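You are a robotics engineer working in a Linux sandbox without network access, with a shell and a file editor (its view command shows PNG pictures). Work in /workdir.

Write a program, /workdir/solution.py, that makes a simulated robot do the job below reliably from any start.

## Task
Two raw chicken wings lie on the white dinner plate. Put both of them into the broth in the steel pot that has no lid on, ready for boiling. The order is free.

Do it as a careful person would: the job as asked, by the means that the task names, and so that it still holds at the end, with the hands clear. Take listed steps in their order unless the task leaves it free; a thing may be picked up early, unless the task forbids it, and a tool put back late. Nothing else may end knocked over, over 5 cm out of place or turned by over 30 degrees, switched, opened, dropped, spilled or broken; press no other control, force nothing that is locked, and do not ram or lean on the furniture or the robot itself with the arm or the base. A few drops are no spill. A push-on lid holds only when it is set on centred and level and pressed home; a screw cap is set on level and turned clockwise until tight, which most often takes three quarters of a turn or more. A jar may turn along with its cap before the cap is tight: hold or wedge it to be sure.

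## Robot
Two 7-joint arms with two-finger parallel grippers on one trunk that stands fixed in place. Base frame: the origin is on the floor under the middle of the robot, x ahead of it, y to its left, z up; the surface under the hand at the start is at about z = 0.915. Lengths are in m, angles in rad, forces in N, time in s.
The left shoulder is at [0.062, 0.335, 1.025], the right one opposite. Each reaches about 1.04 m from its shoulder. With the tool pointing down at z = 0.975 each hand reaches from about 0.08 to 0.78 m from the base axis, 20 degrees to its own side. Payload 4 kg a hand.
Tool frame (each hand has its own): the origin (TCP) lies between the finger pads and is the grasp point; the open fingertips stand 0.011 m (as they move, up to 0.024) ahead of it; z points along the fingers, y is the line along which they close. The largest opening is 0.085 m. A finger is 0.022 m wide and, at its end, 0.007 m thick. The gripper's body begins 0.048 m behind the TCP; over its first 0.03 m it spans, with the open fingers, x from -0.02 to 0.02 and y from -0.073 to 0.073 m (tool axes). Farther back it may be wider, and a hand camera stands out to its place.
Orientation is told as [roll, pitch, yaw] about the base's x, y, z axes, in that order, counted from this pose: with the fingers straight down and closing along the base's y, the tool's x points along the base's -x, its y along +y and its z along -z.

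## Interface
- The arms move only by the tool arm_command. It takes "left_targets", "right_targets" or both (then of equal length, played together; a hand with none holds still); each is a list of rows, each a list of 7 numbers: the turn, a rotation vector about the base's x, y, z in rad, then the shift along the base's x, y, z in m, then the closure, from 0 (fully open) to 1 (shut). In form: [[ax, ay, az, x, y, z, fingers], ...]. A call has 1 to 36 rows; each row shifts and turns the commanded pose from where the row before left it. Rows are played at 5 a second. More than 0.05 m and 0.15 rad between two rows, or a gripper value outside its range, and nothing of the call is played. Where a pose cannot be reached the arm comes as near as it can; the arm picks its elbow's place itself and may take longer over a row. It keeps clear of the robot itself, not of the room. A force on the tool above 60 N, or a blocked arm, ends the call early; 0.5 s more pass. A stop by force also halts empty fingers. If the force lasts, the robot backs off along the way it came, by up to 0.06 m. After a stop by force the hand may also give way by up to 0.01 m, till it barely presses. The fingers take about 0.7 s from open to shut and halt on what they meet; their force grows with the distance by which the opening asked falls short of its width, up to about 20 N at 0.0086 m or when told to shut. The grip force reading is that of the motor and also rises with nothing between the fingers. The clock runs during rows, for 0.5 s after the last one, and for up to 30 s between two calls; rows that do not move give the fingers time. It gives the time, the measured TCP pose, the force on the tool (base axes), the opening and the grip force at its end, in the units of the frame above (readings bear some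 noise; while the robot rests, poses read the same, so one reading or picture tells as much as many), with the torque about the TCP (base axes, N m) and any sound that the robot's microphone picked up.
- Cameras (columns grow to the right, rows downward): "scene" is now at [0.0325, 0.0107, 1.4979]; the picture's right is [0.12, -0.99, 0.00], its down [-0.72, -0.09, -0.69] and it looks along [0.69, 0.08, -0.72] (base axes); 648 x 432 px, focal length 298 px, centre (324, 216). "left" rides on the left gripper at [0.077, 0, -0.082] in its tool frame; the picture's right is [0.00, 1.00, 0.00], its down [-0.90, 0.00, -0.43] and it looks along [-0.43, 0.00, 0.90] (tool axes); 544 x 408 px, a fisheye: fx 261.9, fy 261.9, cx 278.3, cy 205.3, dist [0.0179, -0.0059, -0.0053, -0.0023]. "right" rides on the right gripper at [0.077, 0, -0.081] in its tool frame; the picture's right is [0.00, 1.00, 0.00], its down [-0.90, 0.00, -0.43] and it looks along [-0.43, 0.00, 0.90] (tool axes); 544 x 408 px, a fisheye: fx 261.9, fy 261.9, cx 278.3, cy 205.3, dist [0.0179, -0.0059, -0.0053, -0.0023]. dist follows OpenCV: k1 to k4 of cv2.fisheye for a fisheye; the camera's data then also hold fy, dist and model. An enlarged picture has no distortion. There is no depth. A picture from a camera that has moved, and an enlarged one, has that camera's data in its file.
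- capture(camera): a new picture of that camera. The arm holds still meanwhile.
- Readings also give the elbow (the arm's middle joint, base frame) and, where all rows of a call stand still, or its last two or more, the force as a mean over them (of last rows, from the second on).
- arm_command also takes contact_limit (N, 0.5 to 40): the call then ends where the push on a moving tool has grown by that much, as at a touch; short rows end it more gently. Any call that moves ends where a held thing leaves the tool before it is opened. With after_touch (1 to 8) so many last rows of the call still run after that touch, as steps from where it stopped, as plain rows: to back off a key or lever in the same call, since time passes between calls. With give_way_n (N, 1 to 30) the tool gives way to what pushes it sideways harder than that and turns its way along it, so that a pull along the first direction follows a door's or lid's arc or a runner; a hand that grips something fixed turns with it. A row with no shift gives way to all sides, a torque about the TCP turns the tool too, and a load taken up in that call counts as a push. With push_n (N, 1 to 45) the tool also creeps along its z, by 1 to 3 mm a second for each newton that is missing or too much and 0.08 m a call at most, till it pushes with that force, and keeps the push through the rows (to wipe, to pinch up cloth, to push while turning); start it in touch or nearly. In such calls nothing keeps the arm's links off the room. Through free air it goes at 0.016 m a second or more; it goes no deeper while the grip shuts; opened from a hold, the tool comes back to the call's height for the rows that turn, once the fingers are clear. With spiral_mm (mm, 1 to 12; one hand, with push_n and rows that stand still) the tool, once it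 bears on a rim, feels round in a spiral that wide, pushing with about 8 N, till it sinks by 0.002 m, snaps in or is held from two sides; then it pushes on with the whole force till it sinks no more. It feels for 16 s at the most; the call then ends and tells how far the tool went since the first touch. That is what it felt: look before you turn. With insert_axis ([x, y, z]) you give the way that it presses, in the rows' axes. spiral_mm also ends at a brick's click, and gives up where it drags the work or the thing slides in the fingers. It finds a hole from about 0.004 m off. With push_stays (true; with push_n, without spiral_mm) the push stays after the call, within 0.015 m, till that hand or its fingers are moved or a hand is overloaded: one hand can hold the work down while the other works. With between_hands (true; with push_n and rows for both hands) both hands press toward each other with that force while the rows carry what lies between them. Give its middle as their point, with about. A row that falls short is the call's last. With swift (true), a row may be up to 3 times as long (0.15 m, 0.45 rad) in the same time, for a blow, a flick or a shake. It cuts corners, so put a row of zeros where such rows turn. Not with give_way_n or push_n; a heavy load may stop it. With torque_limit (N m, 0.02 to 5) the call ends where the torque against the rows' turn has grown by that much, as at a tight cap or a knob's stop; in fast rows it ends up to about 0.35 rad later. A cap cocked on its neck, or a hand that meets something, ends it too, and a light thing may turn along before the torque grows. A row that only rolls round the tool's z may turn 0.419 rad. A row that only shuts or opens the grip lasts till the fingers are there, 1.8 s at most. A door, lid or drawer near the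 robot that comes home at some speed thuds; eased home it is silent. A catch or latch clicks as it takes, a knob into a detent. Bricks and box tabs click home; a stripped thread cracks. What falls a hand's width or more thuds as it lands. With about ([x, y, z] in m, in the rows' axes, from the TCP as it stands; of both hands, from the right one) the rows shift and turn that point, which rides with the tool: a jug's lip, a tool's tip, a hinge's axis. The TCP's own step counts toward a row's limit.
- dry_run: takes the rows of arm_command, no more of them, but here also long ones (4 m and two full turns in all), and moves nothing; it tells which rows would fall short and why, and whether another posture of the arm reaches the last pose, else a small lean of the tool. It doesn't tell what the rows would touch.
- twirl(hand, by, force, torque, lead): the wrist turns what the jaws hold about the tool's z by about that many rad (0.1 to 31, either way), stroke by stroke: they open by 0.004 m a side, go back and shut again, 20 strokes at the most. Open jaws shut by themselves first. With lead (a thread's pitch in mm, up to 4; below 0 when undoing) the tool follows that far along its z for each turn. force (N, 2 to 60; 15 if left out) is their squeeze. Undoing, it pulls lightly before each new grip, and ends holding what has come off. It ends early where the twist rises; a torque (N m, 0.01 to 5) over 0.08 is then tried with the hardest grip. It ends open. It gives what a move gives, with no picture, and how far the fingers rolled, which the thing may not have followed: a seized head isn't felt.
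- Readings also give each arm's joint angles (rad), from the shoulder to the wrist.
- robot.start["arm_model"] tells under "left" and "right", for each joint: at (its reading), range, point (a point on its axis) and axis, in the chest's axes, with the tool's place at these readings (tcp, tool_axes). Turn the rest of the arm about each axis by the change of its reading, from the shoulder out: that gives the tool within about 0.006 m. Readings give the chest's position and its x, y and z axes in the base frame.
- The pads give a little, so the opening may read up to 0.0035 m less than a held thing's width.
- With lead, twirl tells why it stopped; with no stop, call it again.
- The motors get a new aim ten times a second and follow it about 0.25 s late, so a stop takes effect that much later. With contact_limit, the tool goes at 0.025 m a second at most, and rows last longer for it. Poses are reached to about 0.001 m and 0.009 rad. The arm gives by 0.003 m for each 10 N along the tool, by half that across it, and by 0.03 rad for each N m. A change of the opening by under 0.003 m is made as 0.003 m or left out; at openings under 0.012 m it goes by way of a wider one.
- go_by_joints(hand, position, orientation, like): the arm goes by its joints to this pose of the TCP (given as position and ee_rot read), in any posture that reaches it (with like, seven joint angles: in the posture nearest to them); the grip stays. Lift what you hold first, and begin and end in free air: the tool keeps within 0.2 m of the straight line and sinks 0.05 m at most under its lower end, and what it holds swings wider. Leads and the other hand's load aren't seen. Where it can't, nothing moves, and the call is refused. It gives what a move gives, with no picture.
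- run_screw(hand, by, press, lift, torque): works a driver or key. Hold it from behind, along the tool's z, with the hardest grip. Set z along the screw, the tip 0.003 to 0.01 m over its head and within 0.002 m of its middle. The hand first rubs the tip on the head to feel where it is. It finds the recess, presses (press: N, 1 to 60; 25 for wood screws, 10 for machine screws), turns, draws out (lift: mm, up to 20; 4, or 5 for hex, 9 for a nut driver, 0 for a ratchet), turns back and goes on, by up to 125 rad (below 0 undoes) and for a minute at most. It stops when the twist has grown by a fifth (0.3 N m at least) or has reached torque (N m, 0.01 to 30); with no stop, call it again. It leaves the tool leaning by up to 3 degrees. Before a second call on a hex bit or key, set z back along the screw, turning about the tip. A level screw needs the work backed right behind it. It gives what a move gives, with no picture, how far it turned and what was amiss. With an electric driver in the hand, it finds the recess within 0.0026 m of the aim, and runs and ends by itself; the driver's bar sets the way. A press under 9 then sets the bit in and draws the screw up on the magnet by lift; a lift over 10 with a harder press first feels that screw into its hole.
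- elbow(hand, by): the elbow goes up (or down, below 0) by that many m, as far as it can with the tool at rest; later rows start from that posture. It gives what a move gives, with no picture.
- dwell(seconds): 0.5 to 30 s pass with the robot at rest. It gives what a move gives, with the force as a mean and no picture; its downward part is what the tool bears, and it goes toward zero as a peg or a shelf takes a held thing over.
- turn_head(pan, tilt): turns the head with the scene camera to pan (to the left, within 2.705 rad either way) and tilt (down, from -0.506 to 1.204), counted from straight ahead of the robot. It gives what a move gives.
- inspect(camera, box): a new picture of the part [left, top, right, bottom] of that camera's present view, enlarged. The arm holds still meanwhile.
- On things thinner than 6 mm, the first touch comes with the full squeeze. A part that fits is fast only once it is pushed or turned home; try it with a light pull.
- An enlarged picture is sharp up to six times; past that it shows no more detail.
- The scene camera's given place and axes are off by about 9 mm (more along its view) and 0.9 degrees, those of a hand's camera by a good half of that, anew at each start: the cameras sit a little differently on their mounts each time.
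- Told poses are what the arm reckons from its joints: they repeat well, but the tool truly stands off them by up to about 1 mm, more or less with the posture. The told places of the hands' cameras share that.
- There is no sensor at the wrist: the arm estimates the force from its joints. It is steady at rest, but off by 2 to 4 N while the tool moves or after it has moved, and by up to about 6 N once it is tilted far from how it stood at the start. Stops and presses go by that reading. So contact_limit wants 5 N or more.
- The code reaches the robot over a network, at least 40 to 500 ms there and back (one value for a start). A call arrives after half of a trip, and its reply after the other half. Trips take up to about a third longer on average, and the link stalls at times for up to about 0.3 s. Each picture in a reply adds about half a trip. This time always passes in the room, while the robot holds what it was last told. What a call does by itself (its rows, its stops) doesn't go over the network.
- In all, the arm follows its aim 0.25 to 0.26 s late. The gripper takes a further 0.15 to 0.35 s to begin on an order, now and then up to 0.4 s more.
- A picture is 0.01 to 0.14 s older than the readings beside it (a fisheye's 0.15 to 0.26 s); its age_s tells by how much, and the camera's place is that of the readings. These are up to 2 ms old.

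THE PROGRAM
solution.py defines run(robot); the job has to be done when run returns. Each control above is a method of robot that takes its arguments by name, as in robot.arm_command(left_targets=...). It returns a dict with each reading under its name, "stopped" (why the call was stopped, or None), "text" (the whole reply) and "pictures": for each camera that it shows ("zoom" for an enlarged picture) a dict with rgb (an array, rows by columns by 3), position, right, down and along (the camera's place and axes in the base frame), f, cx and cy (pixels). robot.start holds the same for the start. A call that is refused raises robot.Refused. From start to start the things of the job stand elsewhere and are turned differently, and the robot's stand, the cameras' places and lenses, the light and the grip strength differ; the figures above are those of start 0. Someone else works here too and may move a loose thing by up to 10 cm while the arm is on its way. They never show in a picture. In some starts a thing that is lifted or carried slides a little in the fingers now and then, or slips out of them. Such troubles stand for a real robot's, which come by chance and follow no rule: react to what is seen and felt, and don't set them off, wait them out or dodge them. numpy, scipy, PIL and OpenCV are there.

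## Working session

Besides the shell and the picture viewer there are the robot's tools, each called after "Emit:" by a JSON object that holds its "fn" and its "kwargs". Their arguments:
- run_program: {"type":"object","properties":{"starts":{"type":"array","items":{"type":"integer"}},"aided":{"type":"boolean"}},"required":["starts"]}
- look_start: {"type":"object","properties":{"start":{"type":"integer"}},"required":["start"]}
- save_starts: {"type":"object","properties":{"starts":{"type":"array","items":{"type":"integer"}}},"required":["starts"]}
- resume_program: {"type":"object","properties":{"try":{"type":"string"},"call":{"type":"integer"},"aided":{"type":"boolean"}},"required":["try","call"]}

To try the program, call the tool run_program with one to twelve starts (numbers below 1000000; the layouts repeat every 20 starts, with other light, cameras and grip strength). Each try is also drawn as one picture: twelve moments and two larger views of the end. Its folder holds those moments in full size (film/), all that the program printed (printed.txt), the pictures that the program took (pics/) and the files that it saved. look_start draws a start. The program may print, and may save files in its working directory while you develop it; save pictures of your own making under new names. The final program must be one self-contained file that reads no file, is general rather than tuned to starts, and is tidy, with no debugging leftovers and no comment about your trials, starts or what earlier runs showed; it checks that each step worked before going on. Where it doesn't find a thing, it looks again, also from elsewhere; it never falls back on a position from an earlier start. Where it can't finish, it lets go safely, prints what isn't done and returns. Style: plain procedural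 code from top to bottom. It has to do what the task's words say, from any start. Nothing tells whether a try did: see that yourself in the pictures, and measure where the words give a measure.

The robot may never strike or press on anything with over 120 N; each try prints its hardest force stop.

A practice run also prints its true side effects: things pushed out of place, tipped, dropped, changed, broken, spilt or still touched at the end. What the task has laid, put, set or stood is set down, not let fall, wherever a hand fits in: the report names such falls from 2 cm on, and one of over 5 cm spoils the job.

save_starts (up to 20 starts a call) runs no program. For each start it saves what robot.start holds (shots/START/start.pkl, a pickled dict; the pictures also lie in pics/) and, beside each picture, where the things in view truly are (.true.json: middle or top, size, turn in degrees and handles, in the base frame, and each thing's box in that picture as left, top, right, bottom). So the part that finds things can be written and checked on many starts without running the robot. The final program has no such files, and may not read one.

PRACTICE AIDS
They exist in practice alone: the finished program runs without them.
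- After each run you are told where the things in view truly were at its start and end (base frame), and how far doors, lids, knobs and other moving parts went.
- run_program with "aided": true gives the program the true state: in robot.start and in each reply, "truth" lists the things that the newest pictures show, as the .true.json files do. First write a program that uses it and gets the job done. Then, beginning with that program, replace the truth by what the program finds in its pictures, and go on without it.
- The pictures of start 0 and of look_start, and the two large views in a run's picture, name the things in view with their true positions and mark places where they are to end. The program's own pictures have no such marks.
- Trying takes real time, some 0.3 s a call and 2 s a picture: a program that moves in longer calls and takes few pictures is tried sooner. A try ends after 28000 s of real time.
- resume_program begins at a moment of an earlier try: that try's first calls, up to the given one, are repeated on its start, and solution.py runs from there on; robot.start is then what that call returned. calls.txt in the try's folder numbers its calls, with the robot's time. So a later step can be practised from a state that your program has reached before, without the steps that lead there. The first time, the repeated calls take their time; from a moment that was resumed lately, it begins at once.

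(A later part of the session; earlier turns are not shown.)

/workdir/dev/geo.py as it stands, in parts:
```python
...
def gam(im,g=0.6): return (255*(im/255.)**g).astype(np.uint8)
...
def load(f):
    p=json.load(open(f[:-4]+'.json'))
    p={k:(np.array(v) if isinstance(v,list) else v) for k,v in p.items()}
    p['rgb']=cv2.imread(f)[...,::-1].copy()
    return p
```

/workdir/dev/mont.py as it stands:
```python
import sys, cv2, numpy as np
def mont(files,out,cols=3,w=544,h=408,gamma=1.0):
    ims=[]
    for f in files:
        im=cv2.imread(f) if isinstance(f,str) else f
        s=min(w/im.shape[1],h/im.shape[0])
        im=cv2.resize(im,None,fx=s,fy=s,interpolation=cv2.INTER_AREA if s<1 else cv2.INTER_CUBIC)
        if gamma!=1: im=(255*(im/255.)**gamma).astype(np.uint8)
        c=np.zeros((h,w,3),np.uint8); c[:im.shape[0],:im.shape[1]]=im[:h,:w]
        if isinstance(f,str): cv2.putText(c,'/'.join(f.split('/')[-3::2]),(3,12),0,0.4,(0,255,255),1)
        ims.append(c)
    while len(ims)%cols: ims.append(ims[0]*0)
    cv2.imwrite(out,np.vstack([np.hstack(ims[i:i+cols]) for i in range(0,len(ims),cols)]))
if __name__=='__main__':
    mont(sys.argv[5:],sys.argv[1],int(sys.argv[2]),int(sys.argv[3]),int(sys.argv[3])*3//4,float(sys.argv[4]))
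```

Emit:
{"fn": "run_program", "kwargs": {"starts": [21,22,23,24,25,26]}}

```text
start 21: the program ran to its end; ended at 129 s after 63 calls; force stops 0; side effects: none; picture: runs/008_start21/film.png
truly, at the start (base frame, m): chicken wing middle [0.414, -0.12, 0.938]; stock pot middle [0.68, 0.033, 1.003], turned -90.0 degrees; chicken wing middle [0.317, -0.122, 0.936]; dinner plate middle [0.36, -0.12, 0.927], turned -90.0 degrees; salt canister lid middle [0.789, 0.327, 1.06], turned -28.0 degrees; trivet middle [0.62, 0.64, 0.924], turned -90.0 degrees; red salt canister middle [0.789, 0.327, 0.989], turned -28.0 degrees
truly, at the end (base frame, m): chicken wing middle [0.686, 0.055, 0.938]; stock pot middle [0.68, 0.033, 1.003], turned -90.0 degrees; dinner plate middle [0.36, -0.12, 0.927], turned -90.0 degrees; foam meat tray middle [0.623, -0.281, 0.938], turned -97.0 degrees; soaked meat pad middle [0.622, -0.283, 0.922], its own corners [[0.566, -0.141, 0.921], [0.529, -0.397, 0.921], [0.669, -0.42, 0.928], [0.708, -0.168, 0.925]], 100% lying open; salt canister lid middle [0.789, 0.327, 1.06], turned -28.0 degrees
truly, parts that move: top pantry drawers pan drawer slides from 0 (shut) to 475 (open) mm: 0 at the start, 0 to 0 on the way, 0 at the end; left rear knob turns from 180 (shut) to 0 (open) degrees: 180 at the start, 180 to 180 on the way, 180 at the end; left front knob turns from 180 (shut) to 0 (open) degrees: 180 at the start, 180 to 180 on the way, 180 at the end; middle pantry drawers pan drawer slides from 0 (shut) to 475 (open) mm: 0 at the start, 0 to 0 on the way, 0 at the end; timer start button slides from 0 (shut) to 4 (open) mm: -0 at the start, -0 to -0 on the way, -0 at the end
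Both wings lie in the broth.

start 22: the program ran to its end; ended at 117 s after 63 calls; force stops 0; side effects: none; picture: runs/008_start22/film.png
truly, at the start (base frame, m): chicken wing middle [0.414, -0.07, 0.938]; stock pot middle [0.68, 0.083, 1.003], turned -90.0 degrees; chicken wing middle [0.317, -0.072, 0.936]; dinner plate middle [0.36, -0.07, 0.927], turned -90.0 degrees
truly, at the end (base frame, m): chicken wing middle [0.697, 0.115, 0.938]; stock pot middle [0.68, 0.083, 1.003], turned -90.0 degrees; salt canister lid middle [0.789, 0.377, 1.06], turned -28.0 degrees; foam meat tray middle [0.623, -0.231, 0.938], turned -97.0 degrees; soaked meat pad middle [0.622, -0.233, 0.922], its own corners [[0.566, -0.091, 0.921], [0.529, -0.347, 0.921], [0.669, -0.37, 0.928], [0.708, -0.118, 0.925]], 100% lying open; dinner plate middle [0.36, -0.07, 0.927], turned -90.0 degrees
truly, parts that move: top pantry drawers pan drawer slides from 0 (shut) to 475 (open) mm: 0 at the start, 0 to 0 on the way, 0 at the end; left rear knob turns from 180 (shut) to 0 (open) degrees: 180 at the start, 180 to 180 on the way, 180 at the end; left front knob turns from 180 (shut) to 0 (open) degrees: 180 at the start, 180 to 180 on the way, 180 at the end; middle pantry drawers pan drawer slides from 0 (shut) to 475 (open) mm: 0 at the start, 0 to 0 on the way, 0 at the end; timer start button slides from 0 (shut) to 4 (open) mm: -0 at the start, -0 to -0 on the way, -0 at the end
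Both wings lie in the broth.

start 23: the program ran to its end; ended at 119 s after 61 calls; force stops 0; side effects: none; picture: runs/008_start23/film.png
truly, at the start (base frame, m): chicken wing middle [0.414, -0.02, 0.938]; stock pot middle [0.68, 0.133, 1.003], turned -90.0 degrees; chicken wing middle [0.317, -0.022, 0.936]; foam meat tray middle [0.623, -0.181, 0.938], turned -97.0 degrees; soaked meat pad middle [0.622, -0.183, 0.922], its own corners [[0.566, -0.041, 0.921], [0.529, -0.297, 0.921], [0.669, -0.32, 0.928], [0.708, -0.068, 0.925]], 100% lying open; dinner plate middle [0.36, -0.02, 0.927], turned -90.0 degrees; tongs middle [0.656, -0.545, 0.93], turned 0.0 degrees; top pantry drawers pan drawer middle [0.447, -0.08, 0.782], slid to 0.0 (shut 0.0, open 0.475)
truly, at the end (base frame, m): stock pot middle [0.68, 0.133, 1.003], turned -90.0 degrees; salt canister lid middle [0.789, 0.427, 1.06], turned -28.0 degrees; dinner plate middle [0.36, -0.02, 0.927], turned -90.0 degrees; tongs middle [0.656, -0.545, 0.93], turned 0.0 degrees
truly, parts that move: top pantry drawers pan drawer slides from 0 (shut) to 475 (open) mm: 0 at the start, 0 to 0 on the way, 0 at the end; left rear knob turns from 180 (shut) to 0 (open) degrees: 180 at the start, 180 to 180 on the way, 180 at the end; left front knob turns from 180 (shut) to 0 (open) degrees: 180 at the start, 180 to 180 on the way, 180 at the end; middle pantry drawers pan drawer slides from 0 (shut) to 475 (open) mm: 0 at the start, 0 to 0 on the way, 0 at the end; timer start button slides from 0 (shut) to 4 (open) mm: -0 at the start, -0 to -0 on the way, -0 at the end
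Both wings lie in the broth.

start 24: the program ran to its end; ended at 337 s after 187 calls; force stops 0; side effects: none; picture: runs/008_start24/film.png
truly, at the start (base frame, m): chicken wing middle [0.414, -0.12, 0.938]; stock pot middle [0.68, 0.033, 1.003], turned -90.0 degrees; chicken wing middle [0.317, -0.122, 0.936]; dinner plate middle [0.36, -0.12, 0.927], turned -90.0 degrees; salt canister lid middle [0.789, 0.327, 1.06], turned -28.0 degrees; trivet middle [0.62, 0.64, 0.924], turned -90.0 degrees; red salt canister middle [0.789, 0.327, 0.989], turned -28.0 degrees
truly, at the end (base frame, m): chicken wing middle [0.703, 0.065, 0.938]; stock pot middle [0.68, 0.033, 1.003], turned -90.0 degrees; dinner plate middle [0.36, -0.12, 0.927], turned -90.0 degrees; foam meat tray middle [0.623, -0.281, 0.938], turned -97.0 degrees; soaked meat pad middle [0.622, -0.283, 0.922], its own corners [[0.566, -0.141, 0.921], [0.529, -0.397, 0.921], [0.669, -0.42, 0.928], [0.708, -0.168, 0.925]], 100% lying open; salt canister lid middle [0.789, 0.327, 1.06], turned -28.0 degrees
truly, parts that move: top pantry drawers pan drawer slides from 0 (shut) to 475 (open) mm: 0 at the start, 0 to 0 on the way, 0 at the end; left rear knob turns from 180 (shut) to 0 (open) degrees: 180 at the start, 180 to 180 on the way, 180 at the end; left front knob turns from 180 (shut) to 0 (open) degrees: 180 at the start, 180 to 180 on the way, 180 at the end; middle pantry drawers pan drawer slides from 0 (shut) to 475 (open) mm: 0 at the start, 0 to 0 on the way, 0 at the end; timer start button slides from 0 (shut) to 4 (open) mm: -0 at the start, -0 to -0 on the way, -0 at the end
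Both wings lie in the broth.

start 25: the program ran to its end; ended at 110 s after 61 calls; force stops 0; side effects: none; picture: runs/008_start25/film.png
truly, at the start (base frame, m): chicken wing middle [0.414, -0.07, 0.938]; stock pot middle [0.68, 0.083, 1.003], turned -90.0 degrees; chicken wing middle [0.317, -0.072, 0.936]; dinner plate middle [0.36, -0.07, 0.927], turned -90.0 degrees; salt canister lid middle [0.789, 0.377, 1.06], turned -28.0 degrees; red salt canister middle [0.789, 0.377, 0.989], turned -28.0 degrees
truly, at the end (base frame, m): chicken wing middle [0.687, 0.107, 0.938]; stock pot middle [0.68, 0.083, 1.003], turned -90.0 degrees; salt canister lid middle [0.789, 0.377, 1.06], turned -28.0 degrees; foam meat tray middle [0.623, -0.231, 0.938], turned -97.0 degrees; soaked meat pad middle [0.622, -0.233, 0.922], its own corners [[0.566, -0.091, 0.921], [0.529, -0.347, 0.921], [0.669, -0.37, 0.928], [0.708, -0.118, 0.925]], 100% lying open; dinner plate middle [0.36, -0.07, 0.927], turned -90.0 degrees
truly, parts that move: top pantry drawers pan drawer slides from 0 (shut) to 475 (open) mm: 0 at the start, 0 to 0 on the way, 0 at the end; left rear knob turns from 180 (shut) to 0 (open) degrees: 180 at the start, 180 to 180 on the way, 180 at the end; left front knob turns from 180 (shut) to 0 (open) degrees: 180 at the start, 180 to 180 on the way, 180 at the end; middle pantry drawers pan drawer slides from 0 (shut) to 475 (open) mm: 0 at the start, 0 to 0 on the way, 0 at the end; timer start button slides from 0 (shut) to 4 (open) mm: -0 at the start, -0 to -0 on the way, -0 at the end
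Both wings lie in the broth.

start 26: the program ran to its end; ended at 131 s after 60 calls; force stops 0; side effects: none; picture: runs/008_start26/film.png
truly, at the start (base frame, m): chicken wing middle [0.414, -0.02, 0.938]; stock pot middle [0.68, 0.133, 1.003], turned -90.0 degrees; chicken wing middle [0.317, -0.022, 0.936]; foam meat tray middle [0.623, -0.181, 0.938], turned -97.0 degrees; soaked meat pad middle [0.622, -0.183, 0.922], its own corners [[0.566, -0.041, 0.921], [0.529, -0.297, 0.921], [0.669, -0.32, 0.928], [0.708, -0.068, 0.925]], 100% lying open; dinner plate middle [0.36, -0.02, 0.927], turned -90.0 degrees; tongs middle [0.656, -0.545, 0.93], turned 0.0 degrees; top pantry drawers pan drawer middle [0.447, -0.08, 0.782], slid to 0.0 (shut 0.0, open 0.475)
truly, at the end (base frame, m): chicken wing middle [0.683, 0.162, 0.938]; stock pot middle [0.68, 0.133, 1.003], turned -90.0 degrees; salt canister lid middle [0.789, 0.427, 1.06], turned -28.0 degrees; dinner plate middle [0.36, -0.02, 0.927], turned -90.0 degrees; tongs middle [0.656, -0.545, 0.93], turned 0.0 degrees
truly, parts that move: top pantry drawers pan drawer slides from 0 (shut) to 475 (open) mm: 0 at the start, 0 to 0 on the way, 0 at the end; left rear knob turns from 180 (shut) to 0 (open) degrees: 180 at the start, 180 to 180 on the way, 180 at the end; left front knob turns from 180 (shut) to 0 (open) degrees: 180 at the start, 180 to 180 on the way, 180 at the end; middle pantry drawers pan drawer slides from 0 (shut) to 475 (open) mm: 0 at the start, 0 to 0 on the way, 0 at the end
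Both wings lie in the broth.
```

```bash
cd /workdir && cat runs/008_start24/trace.txt | grep -v "ring" | cut -c1-170
```

```text
17.8 move [ 0.344 -0.083  1.15   2.173 -0.003  0.004] [-0.2, 2.6, -0.3] 0.085 0.085 0.1  
19.4 move [ 0.387 -0.161  1.05   2.157  0.004  0.001] [-0.9, 0.4, 0.1] 0.085 0.085 0.1  
   camera [-3.   2.  -8.5  0. ] 0.27
23.9 move [ 0.663  0.055  1.199  2.711  0.411 -0.192] [-0.3, 1.5, -0.6] 0.085 0.085 0.1  
   in pot []
27.1 move [ 0.336 -0.087  1.151  2.155 -0.003  0.001] [0.6, 0.0, 2.0] 0.085 0.085 0.1  
   blob [ 0.312 -0.12 ] 45 0.086 [-0.15, 0.23, 0.18]
   blob [ 0.415 -0.116] 43 0.108 [-0.13, 0.19, 0.13]
   grasp 8.94 [ 0.327 -0.102  0.946  1.571  0.     0.   ] 0.044 0.0545
29.0 move [ 0.312 -0.08   1.07   1.571 -0.     0.005] [-0.8, 1.3, 0.2] 0.085 0.085 0.1  
   blob [ 0.166 -0.03 ] 52 0.117 [-0.73, 0.12, 0.13]
   blob [ 0.312 -0.122] 45 0.087 [-0.15, 0.25, 0.19]
   blob [ 0.414 -0.118] 43 0.111 [-0.13, 0.19, 0.15]
   grasp 9.27 [ 0.327 -0.104  0.946  1.571  0.     0.   ] 0.043 0.0545
30.3 move [ 0.327 -0.104  1.046  1.574 -0.     0.003] [-0.5, 1.7, 0.2] 0.0545 0.0542 0.1  
31.3 move [ 0.327 -0.103  1.011  1.574  0.    -0.005] [-0.4, 1.2, 0.0] 0.0545 0.0542 0.1  
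   blob [ 0.312 -0.122] 45 0.09 [-0.28, 0.25, 0.21]
   blob [ 0.414 -0.118] 43 0.113 [-0.27, 0.19, 0.14]
35.0 move [ 0.328 -0.104  0.947  1.566 -0.002 -0.005] [0.7, -2.6, -0.2] 0.0545 0.0542 0.0  
36.2 fingers [ 0.328 -0.104  0.948  1.566 -0.002 -0.005] [-0.3, -2.4, -0.1] 0.0344 0.0351 3.6  
37.4 fingers [ 0.328 -0.104  0.948  1.566 -0.    -0.005] [-1.4, -1.2, 3.1] 0.0259 0.0289 15.1  
39.0 move [ 0.328 -0.104  0.973  1.566 -0.    -0.005] [-2.6, -0.8, -0.3] 0.0259 0.0285 12.9  
40.6 move [ 0.328 -0.104  1.047  1.566 -0.    -0.005] [-0.3, -0.8, -0.4] 0.0259 0.0285 13.1  
44.8 move [ 0.649  0.048  1.2    2.695  0.388 -0.183] [-1.4, 0.5, 2.2] 0.0259 0.0285 13.3  
   set down [-0.012 -0.028] 0.0 -0.28 gap 0.011 hand 0.017 wall 0.021
47.3 move [ 0.666  0.004  1.14   2.7    0.231 -0.422] [-0.1, 0.7, -0.4] 0.0259 0.0285 13.0  
48.5 move [ 0.667  0.005  1.181  2.69   0.283 -0.447] [-0.7, 1.0, -0.9] 0.0259 0.0285 12.6  
49.9 move [ 0.648  0.049  1.2    2.694  0.368 -0.184] [-1.5, -0.1, 0.2] 0.0259 0.0285 13.0  
   set down [-0.012 -0.028] 0.0 -0.28 gap 0.011 hand 0.017 wall 0.021
52.2 move [ 0.667  0.005  1.14   2.696  0.229 -0.418] [-1.1, 1.5, 0.4] 0.0259 0.0285 13.0  
53.4 move [ 0.667  0.004  1.18   2.695  0.286 -0.447] [-0.1, 1.3, 1.7] 0.0259 0.0285 12.6  
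54.7 move [ 0.647  0.049  1.201  2.698  0.365 -0.176] [-0.9, 1.1, 0.3] 0.0259 0.0285 12.8  
   set down [-0.012 -0.028] 0.0 -0.28 gap 0.011 hand 0.017 wall 0.021
57.2 move [ 0.667  0.005  1.14   2.691  0.234 -0.422] [-0.6, 2.2, -0.2] 0.0259 0.0285 13.1  
58.5 move [ 0.667  0.006  1.18   2.695  0.281 -0.456] [1.1, 0.8, -0.3] 0.0259 0.0285 12.9  
59.9 move [ 0.647  0.048  1.2    2.694  0.368 -0.171] [-0.1, 1.8, 1.0] 0.0259 0.0285 13.1  
   set down [-0.012 -0.028] 0.0 -0.28 gap 0.011 hand 0.017 wall 0.021
62.4 move [ 0.666  0.005  1.14   2.696  0.237 -0.42 ] [0.0, 0.6, 0.4] 0.0259 0.0285 13.1  
63.5 move [ 0.667  0.005  1.18   2.69   0.282 -0.449] [-0.2, 0.2, -0.6] 0.0259 0.0285 12.5  
67.4 move [ 0.363 -0.119  1.05   2.166 -0.    -0.005] [-1.5, -0.4, -0.2] 0.0259 0.0285 12.7  
72.6 move [ 0.364 -0.119  0.95   2.166 -0.001 -0.001] [1.1, 0.8, 1.4] 0.0259 0.0285 13.3 stopped in row 23 (left hand): the force on the tool changed by as much as was as
73.8 fingers [ 0.363 -0.119  0.948  2.166 -0.002 -0.002] [0.1, -0.1, -0.4] 0.0535 0.053 0.1  
75.6 move [ 0.364 -0.119  1.05   2.166  0.     0.005] [0.5, 0.4, -0.5] 0.0535 0.053 0.1  
79.6 move [ 0.647  0.049  1.199  2.69   0.371 -0.176] [0.7, 1.3, 0.4] 0.085 0.085 0.1  
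   in pot []
82.4 move [ 0.341 -0.087  1.15   2.17   0.002 -0.002] [-0.5, 0.0, 1.7] 0.085 0.085 0.0  
   blob [0.19  0.008] 23 0.064 [-0.74, 0.13, 0.14]
   blob [ 0.39  -0.126] 94 0.155 [-0.1, 0.22, 0.16]
   grasp 8.46 [ 0.427 -0.094  0.96   1.396  0.     0.   ] 0.06 0.075
84.8 move [ 0.398 -0.087  1.07   1.398 -0.004  0.004] [-0.4, -0.2, 1.1] 0.085 0.085 0.0  
   blob [ 0.224 -0.027] 44 0.086 [-0.71, 0.13, 0.15]
   blob [ 0.393 -0.13 ] 96 0.155 [-0.08, 0.22, 0.17]
   blob [ 0.576 -0.25 ] 49 0.169 [-0.04, 0.23, 0.02]
   grasp 8.44 [ 0.429 -0.102  0.96   1.396  0.     0.   ] 0.06 0.073
86.8 move [ 0.429 -0.101  1.06   1.395  0.001 -0.003] [0.1, 0.9, 0.3] 0.073 0.0733 0.1  
87.8 move [ 0.429 -0.103  1.025  1.395  0.002 -0.001] [-0.9, 0.0, 0.3] 0.073 0.0733 0.1  
   blob [ 0.235 -0.027] 32 0.083 [-0.72, 0.13, 0.15]
   blob [ 0.393 -0.13 ] 96 0.154 [-0.03, 0.22, 0.17]
   blob [ 0.575 -0.242] 44 0.151 [0.01, 0.22, 0.02]
91.4 move [ 0.429 -0.102  0.96   1.394 -0.001  0.007] [0.0, 0.1, 0.3] 0.073 0.0733 0.1  
92.6 fingers [ 0.429 -0.103  0.96   1.394 -0.001  0.007] [-0.1, -0.2, 0.1] 0.051 0.0519 1.6  
94.8 move [ 0.396 -0.11   0.96   1.394  0.001  0.007] [0.5, -0.6, -0.4] 0.051 0.0515 0.8  
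96.0 fingers [ 0.396 -0.111  0.959  1.394  0.001  0.007] [-0.3, -0.6, -1.0] 0.066 0.0655 0.1  
97.2 move [ 0.395 -0.111  0.945  1.394 -0.001  0.007] [-0.6, 0.3, -0.3] 0.066 0.0655 0.1  
98.4 fingers [ 0.395 -0.111  0.946  1.394  0.001  0.007] [-0.6, 0.3, 0.0] 0.048 0.0484 2.5  
99.6 fingers [ 0.395 -0.112  0.946  1.395 -0.004  0.006] [0.5, 0.4, 1.8] 0.0386 0.0413 9.0  
101.0 fingers [ 0.395 -0.112  0.946  1.394 -0.001  0.005] [0.0, 0.7, 2.0] 0.035 0.0374 12.1  
102.6 move [ 0.395 -0.112  0.971  1.394 -0.002  0.005] [-0.6, 1.9, -1.2] 0.035 0.0374 11.2  
104.2 move [ 0.395 -0.112  1.046  1.394 -0.002  0.005] [-0.9, 0.5, -1.6] 0.035 0.0374 11.6  
108.5 move [ 0.648  0.048  1.2    2.697  0.371 -0.18 ] [0.1, 1.2, -1.3] 0.035 0.0374 10.7  
   set down [0.032 0.04 ] -1.57 0.28 gap -0.022 hand 0.017 wall 0.017
113.7 move [0.711 0.073 1.14  1.126 0.474 0.086] [0.7, 1.8, -0.2] 0.035 0.0374 11.0  
115.0 move [0.711 0.074 1.18  1.119 0.561 0.051] [-1.4, 1.4, -0.6] 0.035 0.0374 11.1  
118.4 move [ 0.648  0.048  1.201  2.695  0.37  -0.176] [1.5, 1.3, 0.1] 0.035 0.0374 10.7  
   set down [0.032 0.04 ] -1.57 0.28 gap -0.022 hand 0.018 wall 0.017
123.2 move [0.712 0.074 1.139 1.129 0.479 0.079] [1.3, 1.7, 1.5] 0.035 0.0374 10.9  
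124.4 move [0.712 0.074 1.179 1.127 0.56  0.05 ] [-0.5, 0.8, 0.9] 0.035 0.0374 11.1  
128.0 move [ 0.649  0.05   1.201  2.698  0.386 -0.181] [-0.7, 0.0, 0.0] 0.035 0.0374 11.0  
   set down [0.032 0.044] -1.57 0.28 gap -0.019 hand 0.014 wall 0.015
133.1 move [0.711 0.077 1.14  1.123 0.476 0.085] [-0.2, 0.4, 2.1] 0.035 0.0374 11.1  
134.2 move [0.712 0.08  1.179 1.128 0.539 0.056] [0.4, 2.2, -0.2] 0.035 0.0374 10.8  
137.7 move [ 0.647  0.049  1.201  2.688  0.37  -0.169] [-0.1, 1.4, 1.0] 0.035 0.0374 11.2  
   set down [0.032 0.04 ] -1.57 0.28 gap -0.022 hand 0.017 wall 0.017
142.5 move [0.711 0.073 1.14  1.131 0.47  0.082] [-0.1, 2.6, -1.0] 0.035 0.0374 10.9  
143.8 move [0.711 0.072 1.179 1.123 0.566 0.047] [0.5, 0.8, 0.4] 0.035 0.0374 11.0  
148.1 move [ 0.364 -0.12   1.051  2.161 -0.002 -0.001] [0.8, 1.5, -0.7] 0.035 0.0371 11.1  
152.4 move [ 0.364 -0.121  0.973  2.161 -0.002 -0.002] [0.3, -0.7, 4.3] 0.035 0.0374 10.6 stopped in row 19 (left hand): the force on the tool changed by as much as was a
154.1 fingers [ 0.364 -0.121  0.973  2.161 -0.004 -0.   ] [0.1, 0.7, 0.8] 0.0624 0.0624 0.1  
155.5 move [ 0.362 -0.121  1.05   2.161 -0.002 -0.002] [-0.3, 0.6, -0.6] 0.0624 0.0624 0.1  
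159.3 move [ 0.648  0.048  1.199  2.696  0.373 -0.171] [-1.2, 1.8, 1.9] 0.085 0.085 0.2  
   in pot []
162.1 move [ 0.341 -0.088  1.15   2.166  0.001 -0.002] [-2.3, 1.7, -0.7] 0.085 0.085 0.2  
   blob [ 0.353 -0.139] 89 0.138 [-0.13, 0.22, 0.17]
   grasp 4.52 [ 0.396 -0.142  0.943  2.705  0.     0.   ] 0.073 0.084
164.1 move [ 0.316 -0.122  1.07   2.702  0.004  0.001] [0.4, 0.3, -0.5] 0.085 0.085 0.1  
   blob [ 0.353 -0.139] 88 0.137 [-0.11, 0.22, 0.17]
   grasp 4.59 [ 0.289 -0.161  0.963  2.531  0.     0.   ] 0.023 0.0335
166.0 move [ 0.289 -0.161  1.062  2.533 -0.004 -0.001] [-0.5, -0.3, 0.4] 0.0335 0.0339 0.1  
167.0 move [ 0.289 -0.161  1.029  2.534 -0.003 -0.002] [-1.1, 0.6, 0.0] 0.0335 0.0339 0.1  
   blob [ 0.203 -0.083] 23 0.077 [-0.71, 0.12, 0.14]
   blob [ 0.353 -0.14 ] 88 0.137 [-0.07, 0.22, 0.17]
170.7 move [ 0.289 -0.161  0.962  2.529  0.001  0.002] [0.3, -0.9, 0.6] 0.0335 0.0339 0.0  
172.3 fingers [ 0.289 -0.161  0.962  2.529  0.     0.   ] [0.2, -0.7, 0.6] 0.0195 0.0199 0.1  
174.5 move [ 0.318 -0.142  0.962  2.529  0.     0.   ] [-1.4, 0.1, -0.7] 0.0195 0.0199 0.0  
175.7 fingers [ 0.318 -0.142  0.963  2.529  0.     0.   ] [-1.3, 0.2, -0.9] 0.029 0.0289 0.1  
176.9 move [ 0.319 -0.142  0.948  2.531  0.001  0.002] [0.4, 0.0, 2.1] 0.029 0.0289 0.0  
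178.1 fingers [ 0.319 -0.142  0.948  2.531  0.001  0.002] [1.9, -0.7, 3.3] 0.0184 0.0183 4.2  
179.3 fingers [ 0.319 -0.142  0.948  2.531  0.001  0.002] [1.8, -1.1, 4.2] 0.0105 0.0129 14.0  
180.9 move [ 0.318 -0.142  0.973  2.531  0.     0.   ] [1.0, 1.6, -0.4] 0.0105 0.0125 12.4  
182.7 move [ 0.318 -0.142  1.047  2.531  0.003  0.001] [-1.2, 0.9, -2.1] 0.0105 0.0125 12.3  
186.9 move [ 0.649  0.049  1.201  2.695  0.391 -0.18 ] [-0.1, -0.4, 0.1] 0.0105 0.0125 9.8  
   set down [-0.012 -0.04 ] 1.57 -0.15 gap -0.024 hand 0.016 wall 0.012
191.8 move [ 0.668 -0.007  1.14   4.265  0.29  -0.304] [0.9, 0.4, -0.5] 0.0105 0.0125 10.2  
193.0 move [ 0.668 -0.007  1.18   4.267  0.374 -0.349] [-0.5, 0.5, 2.2] 0.0105 0.0125 10.2  
196.4 move [ 0.649  0.049  1.2    2.695  0.383 -0.181] [1.2, 2.2, -1.3] 0.0105 0.0125 9.5  
   set down [-0.012 -0.04 ] 1.57 -0.15 gap -0.024 hand 0.016 wall 0.012
201.2 move [ 0.667 -0.007  1.141  4.269  0.291 -0.308] [2.2, 2.2, -0.2] 0.0105 0.0125 10.3  
202.4 move [ 0.668 -0.007  1.179  4.265  0.352 -0.34 ] [-0.4, -1.2, 0.2] 0.0105 0.0125 9.8  
206.0 move [ 0.648  0.049  1.2    2.688  0.37  -0.181] [0.0, 2.2, 0.7] 0.0105 0.0121 10.0  
   set down [-0.012 -0.04 ] 1.57 -0.15 gap -0.024 hand 0.016 wall 0.012
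211.0 move [ 0.668 -0.007  1.139  4.267  0.287 -0.3  ] [1.3, -0.7, 0.0] 0.0105 0.0121 8.9  
212.2 move [ 0.669 -0.007  1.18   4.268  0.374 -0.355] [-1.1, 2.3, 1.3] 0.0105 0.0121 9.0  
215.7 move [ 0.649  0.048  1.2    2.697  0.385 -0.187] [-0.1, 2.2, -1.3] 0.0105 0.0121 8.6  
   set down [-0.012 -0.04 ] 1.57 -0.15 gap -0.024 hand 0.016 wall 0.012
220.5 move [ 0.669 -0.007  1.14   4.258  0.286 -0.306] [-1.4, -0.2, 0.1] 0.0105 0.0121 8.4  
221.7 move [ 0.669 -0.007  1.18   4.272  0.373 -0.349] [0.2, 0.2, -1.4] 0.0105 0.0121 8.3  
227.1 move [ 0.36  -0.117  1.05   2.159 -0.002 -0.002] [0.1, -0.1, -0.4] 0.0105 0.0117 6.5  
230.3 move [ 0.358 -0.117  0.995  2.157 -0.002 -0.002] [-1.6, 1.8, 1.2] 0.0105 0.0117 6.7 stopped in row 13 (left hand): the force on the tool changed by as much as was a
231.8 fingers [ 0.359 -0.117  0.995  2.159  0.006 -0.003] [0.6, 1.6, -1.2] 0.0367 0.0363 0.1  
233.0 move [ 0.359 -0.117  1.051  2.157 -0.004 -0.001] [0.1, 2.0, -1.6] 0.0367 0.0363 0.0  
236.8 move [ 0.649  0.049  1.199  2.696  0.386 -0.182] [2.2, 2.8, 0.8] 0.085 0.085 0.0  
   in pot []
239.6 move [ 0.336 -0.085  1.15   2.161  0.003 -0.001] [-0.6, 0.1, -0.3] 0.085 0.085 0.1  
   blob [ 0.388 -0.126] 87 0.11 [-0.15, 0.25, 0.16]
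   grasp 7.49 [ 0.362 -0.132  0.943  3.578  0.     0.   ] 0.076 0.084
243.2 move [ 0.352 -0.144  1.07   3.585 -0.001 -0.003] [0.8, 0.5, -0.1] 0.085 0.085 0.0  
   blob [ 0.386 -0.127] 87 0.109 [-0.23, 0.25, 0.16]
   blob [ 0.57  -0.268] 45 0.136 [-0.0, 0.24, 0.03]
   grasp 7.0 [ 0.355 -0.136  0.943  3.578  0.     0.   ] 0.076 0.084
244.3 move [ 0.354 -0.135  1.044  3.571 -0.001 -0.004] [-0.2, 2.3, 0.3] 0.084 0.085 0.0  
245.3 move [ 0.355 -0.136  1.006  3.58  -0.     0.005] [-0.7, 1.1, 0.4] 0.084 0.085 0.0  
   blob [ 0.386 -0.127] 88 0.109 [-0.22, 0.25, 0.14]
248.8 move [ 0.355 -0.136  0.944  3.581  0.001 -0.003] [-1.1, 0.6, 0.9] 0.084 0.085 0.1  
250.6 fingers [ 0.355 -0.136  0.943  3.58   0.001 -0.003] [-1.3, 0.7, 2.2] 0.0608 0.0605 2.9  
252.6 fingers [ 0.355 -0.136  0.944  3.58   0.     0.   ] [-0.8, 0.8, 4.1] 0.0517 0.053 6.6  
254.4 fingers [ 0.355 -0.136  0.944  3.58  -0.002  0.004] [-0.5, 1.1, 5.2] 0.0459 0.0488 7.3  
255.9 fingers [ 0.356 -0.136  0.944  3.58  -0.001  0.002] [0.0, -0.3, 1.9] 0.0408 0.0433 12.1  
257.6 move [ 0.355 -0.136  0.968  3.579  0.     0.   ] [-1.9, 1.1, 0.8] 0.0408 0.0433 10.8  
259.2 move [ 0.354 -0.136  1.043  3.579  0.     0.   ] [-2.4, 1.1, -1.9] 0.0408 0.0433 10.8  
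263.0 move [ 0.649  0.048  1.2    2.69   0.369 -0.179] [0.4, -0.8, 2.1] 0.0408 0.0429 10.3  
264.5 fingers [ 0.649  0.048  1.2    2.69   0.369 -0.179] [0.3, -0.8, 2.2] 0.0378 0.041 11.9  
   set down [-0.016 -0.028] 0.0 -0.28 gap -0.006 hand 0.017 wall 0.016
267.3 move [ 0.662  0.005  1.141  2.692  0.231 -0.422] [-1.0, -0.4, 0.9] 0.0378 0.0406 12.4  
273.7 move [ 0.663  0.005  0.998  2.698  0.035 -0.323] [-0.5, 1.2, -0.5] 0.0378 0.0406 12.0  
276.7 move [ 0.663  0.005  0.953  2.694  0.016 -0.322] [1.2, 1.0, 0.8] 0.0378 0.0406 12.1 stopped in row 12 (left hand): the force on the tool changed by as much as was a
278.1 fingers [ 0.663  0.005  0.952  2.691  0.014 -0.315] [0.5, 0.8, 0.9] 0.084 0.0842 0.1  
282.5 move [ 0.663  0.005  1.18   2.7    0.281 -0.454] [0.2, 1.6, 2.8] 0.084 0.0842 0.0  
283.7 move [ 0.647  0.048  1.2    2.693  0.377 -0.179] [-0.1, 1.1, 1.0] 0.085 0.0842 0.2  
   in pot [(array([0.674, 0.003]), 41)]
287.3 move [ 0.336 -0.089  1.15   2.152 -0.004  0.006] [-1.1, 1.0, 1.4] 0.085 0.0842 0.0  
   blob [ 0.418 -0.12 ] 45 0.11 [-0.12, 0.19, 0.13]
   grasp 10.46 [ 0.421 -0.117  0.958  1.396  0.     0.   ] 0.058 0.074
290.3 move [ 0.424 -0.08   1.07   1.395 -0.003 -0.002] [-0.3, 0.3, 0.6] 0.085 0.0842 0.0  
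   blob [ 0.245 -0.012] 39 0.082 [-0.69, 0.14, 0.15]
   blob [ 0.419 -0.123] 46 0.11 [-0.06, 0.19, 0.13]
   blob [ 0.591 -0.24 ] 85 0.163 [-0.01, 0.24, 0.02]
   grasp 10.59 [ 0.421 -0.121  0.957  1.396  0.     0.   ] 0.058 0.074
292.1 move [ 0.421 -0.122  1.057  1.393  0.003  0.005] [0.2, -0.4, -2.0] 0.074 0.0745 0.1  
293.1 move [ 0.422 -0.12   1.022  1.402  0.002 -0.003] [1.4, 0.6, 3.1] 0.074 0.0745 0.0  
   blob [ 0.419 -0.122] 48 0.115 [-0.05, 0.2, 0.14]
   blob [ 0.588 -0.246] 89 0.163 [-0.04, 0.23, 0.01]
296.6 move [ 0.422 -0.122  0.957  1.396 -0.002 -0.002] [-0.1, 1.7, 1.1] 0.074 0.0745 0.0  
297.8 fingers [ 0.421 -0.122  0.958  1.394 -0.005 -0.003] [-0.4, -0.8, -0.4] 0.0493 0.0499 2.4  
299.4 move [ 0.397 -0.122  0.957  1.394 -0.002 -0.002] [0.9, 1.6, 1.2] 0.0493 0.0499 1.9  
300.8 fingers [ 0.397 -0.122  0.956  1.396 -0.002  0.003] [1.7, 2.1, -0.1] 0.064 0.064 0.0  
302.0 move [ 0.397 -0.122  0.946  1.396 -0.003 -0.005] [1.3, 0.7, 1.3] 0.064 0.064 0.1  
303.2 fingers [ 0.397 -0.122  0.946  1.396 -0.003 -0.005] [1.2, 0.9, 1.5] 0.0464 0.046 3.9  
304.8 fingers [ 0.397 -0.122  0.946  1.396 -0.001 -0.005] [1.1, 1.2, 2.9] 0.0382 0.0406 9.5  
306.0 fingers [ 0.397 -0.122  0.945  1.396 -0.001 -0.005] [1.2, 1.2, 3.6] 0.0351 0.0378 13.2  
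307.6 move [ 0.397 -0.122  0.97   1.396 -0.001 -0.005] [-0.6, 0.9, -1.2] 0.0351 0.0378 11.9  
309.0 move [ 0.397 -0.121  1.045  1.396 -0.001 -0.005] [0.9, 0.8, -1.8] 0.0351 0.0378 12.1  
314.0 move [ 0.653  0.052  1.2    2.701  0.39  -0.179] [0.2, 2.7, 0.0] 0.0351 0.0378 12.0  
   set down [0.016 0.032] -0.35 0.28 gap 0.007 hand 0.017 wall 0.034
316.2 move [0.695 0.066 1.14  2.349 0.471 0.082] [-1.3, 2.3, 0.8] 0.0351 0.0378 12.5  
322.6 move [0.695 0.067 1.    2.349 0.258 0.191] [-1.0, 1.9, -0.6] 0.0351 0.0378 12.2  
325.9 move [0.694 0.066 0.95  2.341 0.251 0.188] [-1.3, 1.2, 2.1] 0.0351 0.0378 11.9 stopped in row 13 (left hand): the force on the tool changed by as much as was asked;
327.4 fingers [0.694 0.066 0.95  2.341 0.249 0.189] [-1.2, 0.1, 0.6] 0.066 0.0659 0.1  
331.6 move [0.695 0.066 1.179 2.352 0.53  0.06 ] [0.4, 0.6, 0.0] 0.066 0.0659 0.0  
333.1 move [ 0.647  0.05   1.201  2.696  0.375 -0.176] [1.4, 1.8, 0.8] 0.085 0.0846 0.0  
   in pot [(array([ 0.672, -0.003]), 42), (array([0.701, 0.069]), 39)]
336.5 move [ 0.379  0.33   1.199  3.142 -0.004 -0.005] [-1.0, 0.5, 0.6] 0.085 0.0846 0.0  
Both wings lie in the broth.
```

View /workdir/runs/008_start24/film.png

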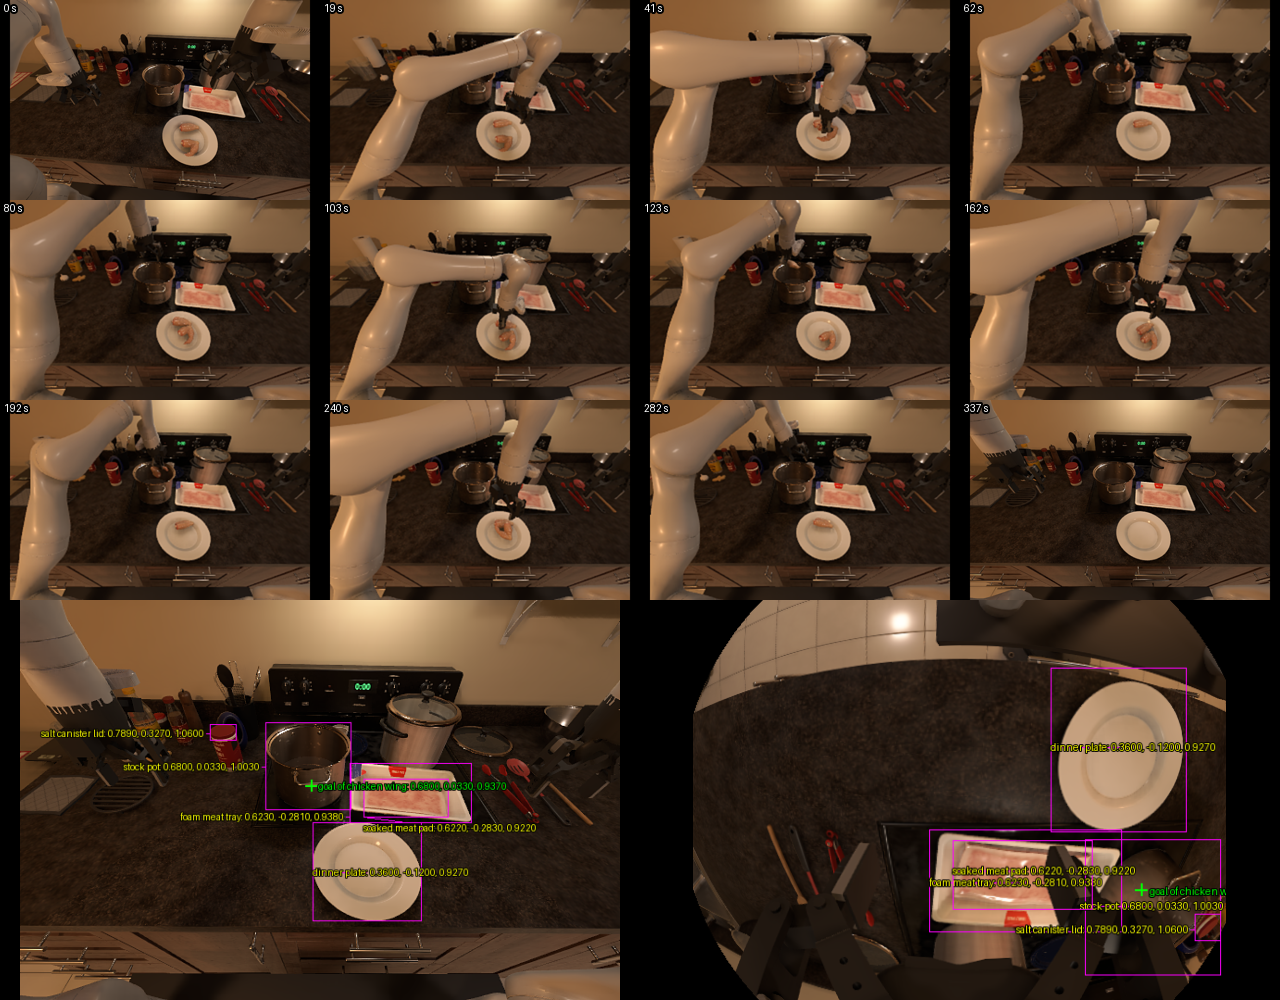

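```bash
cd /workdir && for s in 21 22 23 24 25 26; do echo == $s; grep -E "pot ring|set down|camera|in pot|left the" runs/008_start$s/trace.txt | cut -c1-110 | head -24; done
```

```text
== 21
   pot ring 0.65 [0.652 0.045] 0.2
   camera [-2.5 -3.   4.   0. ] 0.33
   pot ring 0.59 [0.679 0.03 ] 0.12
   pot ring 0.51 [0.679 0.032] 0.13
   in pot []
   pot ring 0.49 [0.678 0.03 ] 0.1
   set down [-0.016 -0.024] 0.0 -0.28 gap 0.011 hand 0.019 wall 0.024
   pot ring 0.34 [0.679 0.032] 0.09
   pot ring 0.5 [0.679 0.032] 0.15
   in pot [(array([ 0.662, -0.021]), 44)]
   pot ring 0.47 [0.678 0.032] 0.1
   set down [0.   0.02] 0.0 0.28 gap 0.01 hand 0.024 wall 0.051
   pot ring 0.47 [0.678 0.032] 0.09
   pot ring 0.47 [0.679 0.03 ] 0.16
   in pot [(array([ 0.664, -0.02 ]), 32), (array([0.681, 0.056]), 40)]
== 22
   pot ring 0.67 [0.652 0.078] 0.2
   camera [ 1.5 -1.5  4.5  0. ] 0.3
   pot ring 0.6 [0.685 0.08 ] 0.13
   pot ring 0.55 [0.684 0.081] 0.13
   in pot []
   pot ring 0.51 [0.682 0.081] 0.09
   set down [-0.016 -0.024] 0.0 -0.28 gap 0.011 hand 0.019 wall 0.025
   pot ring 0.35 [0.684 0.081] 0.07
   pot ring 0.52 [0.684 0.08 ] 0.13
   in pot [(array([0.676, 0.032]), 41)]
   pot ring 0.46 [0.684 0.081] 0.08
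   set down [0.008 0.028] 0.0 0.28 gap 0.01 hand 0.02 wall 0.041
   pot ring 0.45 [0.682 0.081] 0.09
   pot ring 0.45 [0.682 0.081] 0.17
   in pot [(array([0.675, 0.031]), 39), (array([0.698, 0.117]), 40)]
== 23
   pot ring 0.65 [ 0.934 -0.285] 0.52
   pot ring 0.64 [0.67  0.132] 0.2
   camera [  1.5  -1.5  -3.  -10. ] 0.27
   pot ring 0.53 [0.682 0.134] 0.13
   in pot []
   pot ring 0.52 [0.679 0.134] 0.1
   set down [-0.016 -0.024] 0.0 -0.28 gap 0.01 hand 0.019 wall 0.025
   pot ring 0.38 [0.682 0.134] 0.09
   pot ring 0.49 [0.684 0.135] 0.19
   in pot [(array([0.674, 0.088]), 39)]
   pot ring 0.48 [0.68  0.134] 0.1
   set down [0.004 0.028] 0.0 0.28 gap 0.012 hand 0.02 wall 0.043
   pot ring 0.43 [0.682 0.135] 0.09
   pot ring 0.44 [0.68  0.134] 0.17
   in pot [(array([0.678, 0.092]), 31), (array([0.69 , 0.163]), 42)]
== 24
   pot ring 0.57 [0.694 0.039] 0.19
   camera [-3.   2.  -8.5  0. ] 0.27
   pot ring 0.5 [0.681 0.033] 0.14
   in pot []
   pot ring 0.5 [0.679 0.033] 0.11
   set down [-0.012 -0.028] 0.0 -0.28 gap 0.011 hand 0.017 wall 0.021
   pot ring 0.28 [0.681 0.034] 0.07
   pot ring 0.52 [0.679 0.033] 0.1
   set down [-0.012 -0.028] 0.0 -0.28 gap 0.011 hand 0.017 wall 0.021
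   pot ring 0.28 [0.682 0.033] 0.09
   pot ring 0.52 [0.679 0.033] 0.1
   set down [-0.012 -0.028] 0.0 -0.28 gap 0.011 hand 0.017 wall 0.021
   pot ring 0.26 [0.678 0.033] 0.08
   pot ring 0.52 [0.679 0.033] 0.11
   set down [-0.012 -0.028] 0.0 -0.28 gap 0.011 hand 0.017 wall 0.021
   pot ring 0.28 [0.681 0.034] 0.08
   pot ring 0.53 [0.679 0.033] 0.15
   in pot []
   pot ring 0.52 [0.679 0.033] 0.09
   set down [0.032 0.04 ] -1.57 0.28 gap -0.022 hand 0.017 wall 0.017
   pot ring 0.53 [0.681 0.034] 0.09
   set down [0.032 0.04 ] -1.57 0.28 gap -0.022 hand 0.018 wall 0.017
   pot ring 0.52 [0.679 0.034] 0.1
   set down [0.032 0.044] -1.57 0.28 gap -0.019 hand 0.014 wall 0.015
== 25
   pot ring 0.61 [0.676 0.093] 0.23
   camera [ 0. -1.  4.  5.] 0.31
   pot ring 0.55 [0.682 0.08 ] 0.13
   in pot []
   pot ring 0.48 [0.679 0.081] 0.1
   set down [-0.016 -0.024] 0.0 -0.28 gap 0.011 hand 0.019 wall 0.023
   pot ring 0.36 [0.682 0.082] 0.08
   pot ring 0.49 [0.682 0.082] 0.14
   in pot [(array([0.669, 0.033]), 42)]
   pot ring 0.47 [0.679 0.081] 0.1
   set down [0.    0.024] 0.0 0.28 gap 0.01 hand 0.024 wall 0.047
   pot ring 0.48 [0.68  0.081] 0.1
   pot ring 0.46 [0.68 0.08] 0.17
   in pot [(array([0.672, 0.033]), 31), (array([0.685, 0.108]), 39)]
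== 26
   pot ring 0.58 [ 0.958 -0.282] 0.48
   pot ring 0.56 [0.694 0.15 ] 0.18
   camera [ -2.   -2.    0.5 -10. ] 0.32
   pot ring 0.57 [0.684 0.13 ] 0.13
   in pot []
   pot ring 0.52 [0.684 0.13 ] 0.1
   set down [-0.016 -0.024] 0.0 -0.28 gap 0.01 hand 0.019 wall 0.025
   pot ring 0.39 [0.685 0.132] 0.07
   pot ring 0.55 [0.684 0.132] 0.14
   in pot [(array([0.678, 0.083]), 42)]
   pot ring 0.49 [0.684 0.13 ] 0.08
   set down [0.    0.024] 0.0 0.28 gap 0.01 hand 0.024 wall 0.048
   pot ring 0.46 [0.684 0.13 ] 0.07
   pot ring 0.48 [0.682 0.129] 0.13
   in pot [(array([0.677, 0.083]), 31), (array([0.683, 0.162]), 41)]
```

```bash
cd /workdir && cat > dev/lowlook.py <<'E'
import pickle,sys,numpy as np,cv2
sys.path.insert(0,'dev')
from geo import *
from mont import mont
ims=[]
for s in (24,21,25):
  L=pickle.load(open(f'runs/008_start{s}/log.pkl','rb'))
  idx=[i for i,(p,r,pose) in enumerate(L) if abs(pose[2]-1.14)<0.004]
  for i in (idx[0]-1,idx[0],idx[-1],len(L)-1):
    ims.append(gam(L[i][0]['rgb'][...,::-1].copy(),0.6))
mont(ims,'dev/o.png',4,480,360)
E
python3 dev/lowlook.py
```

```text
(no output)
```

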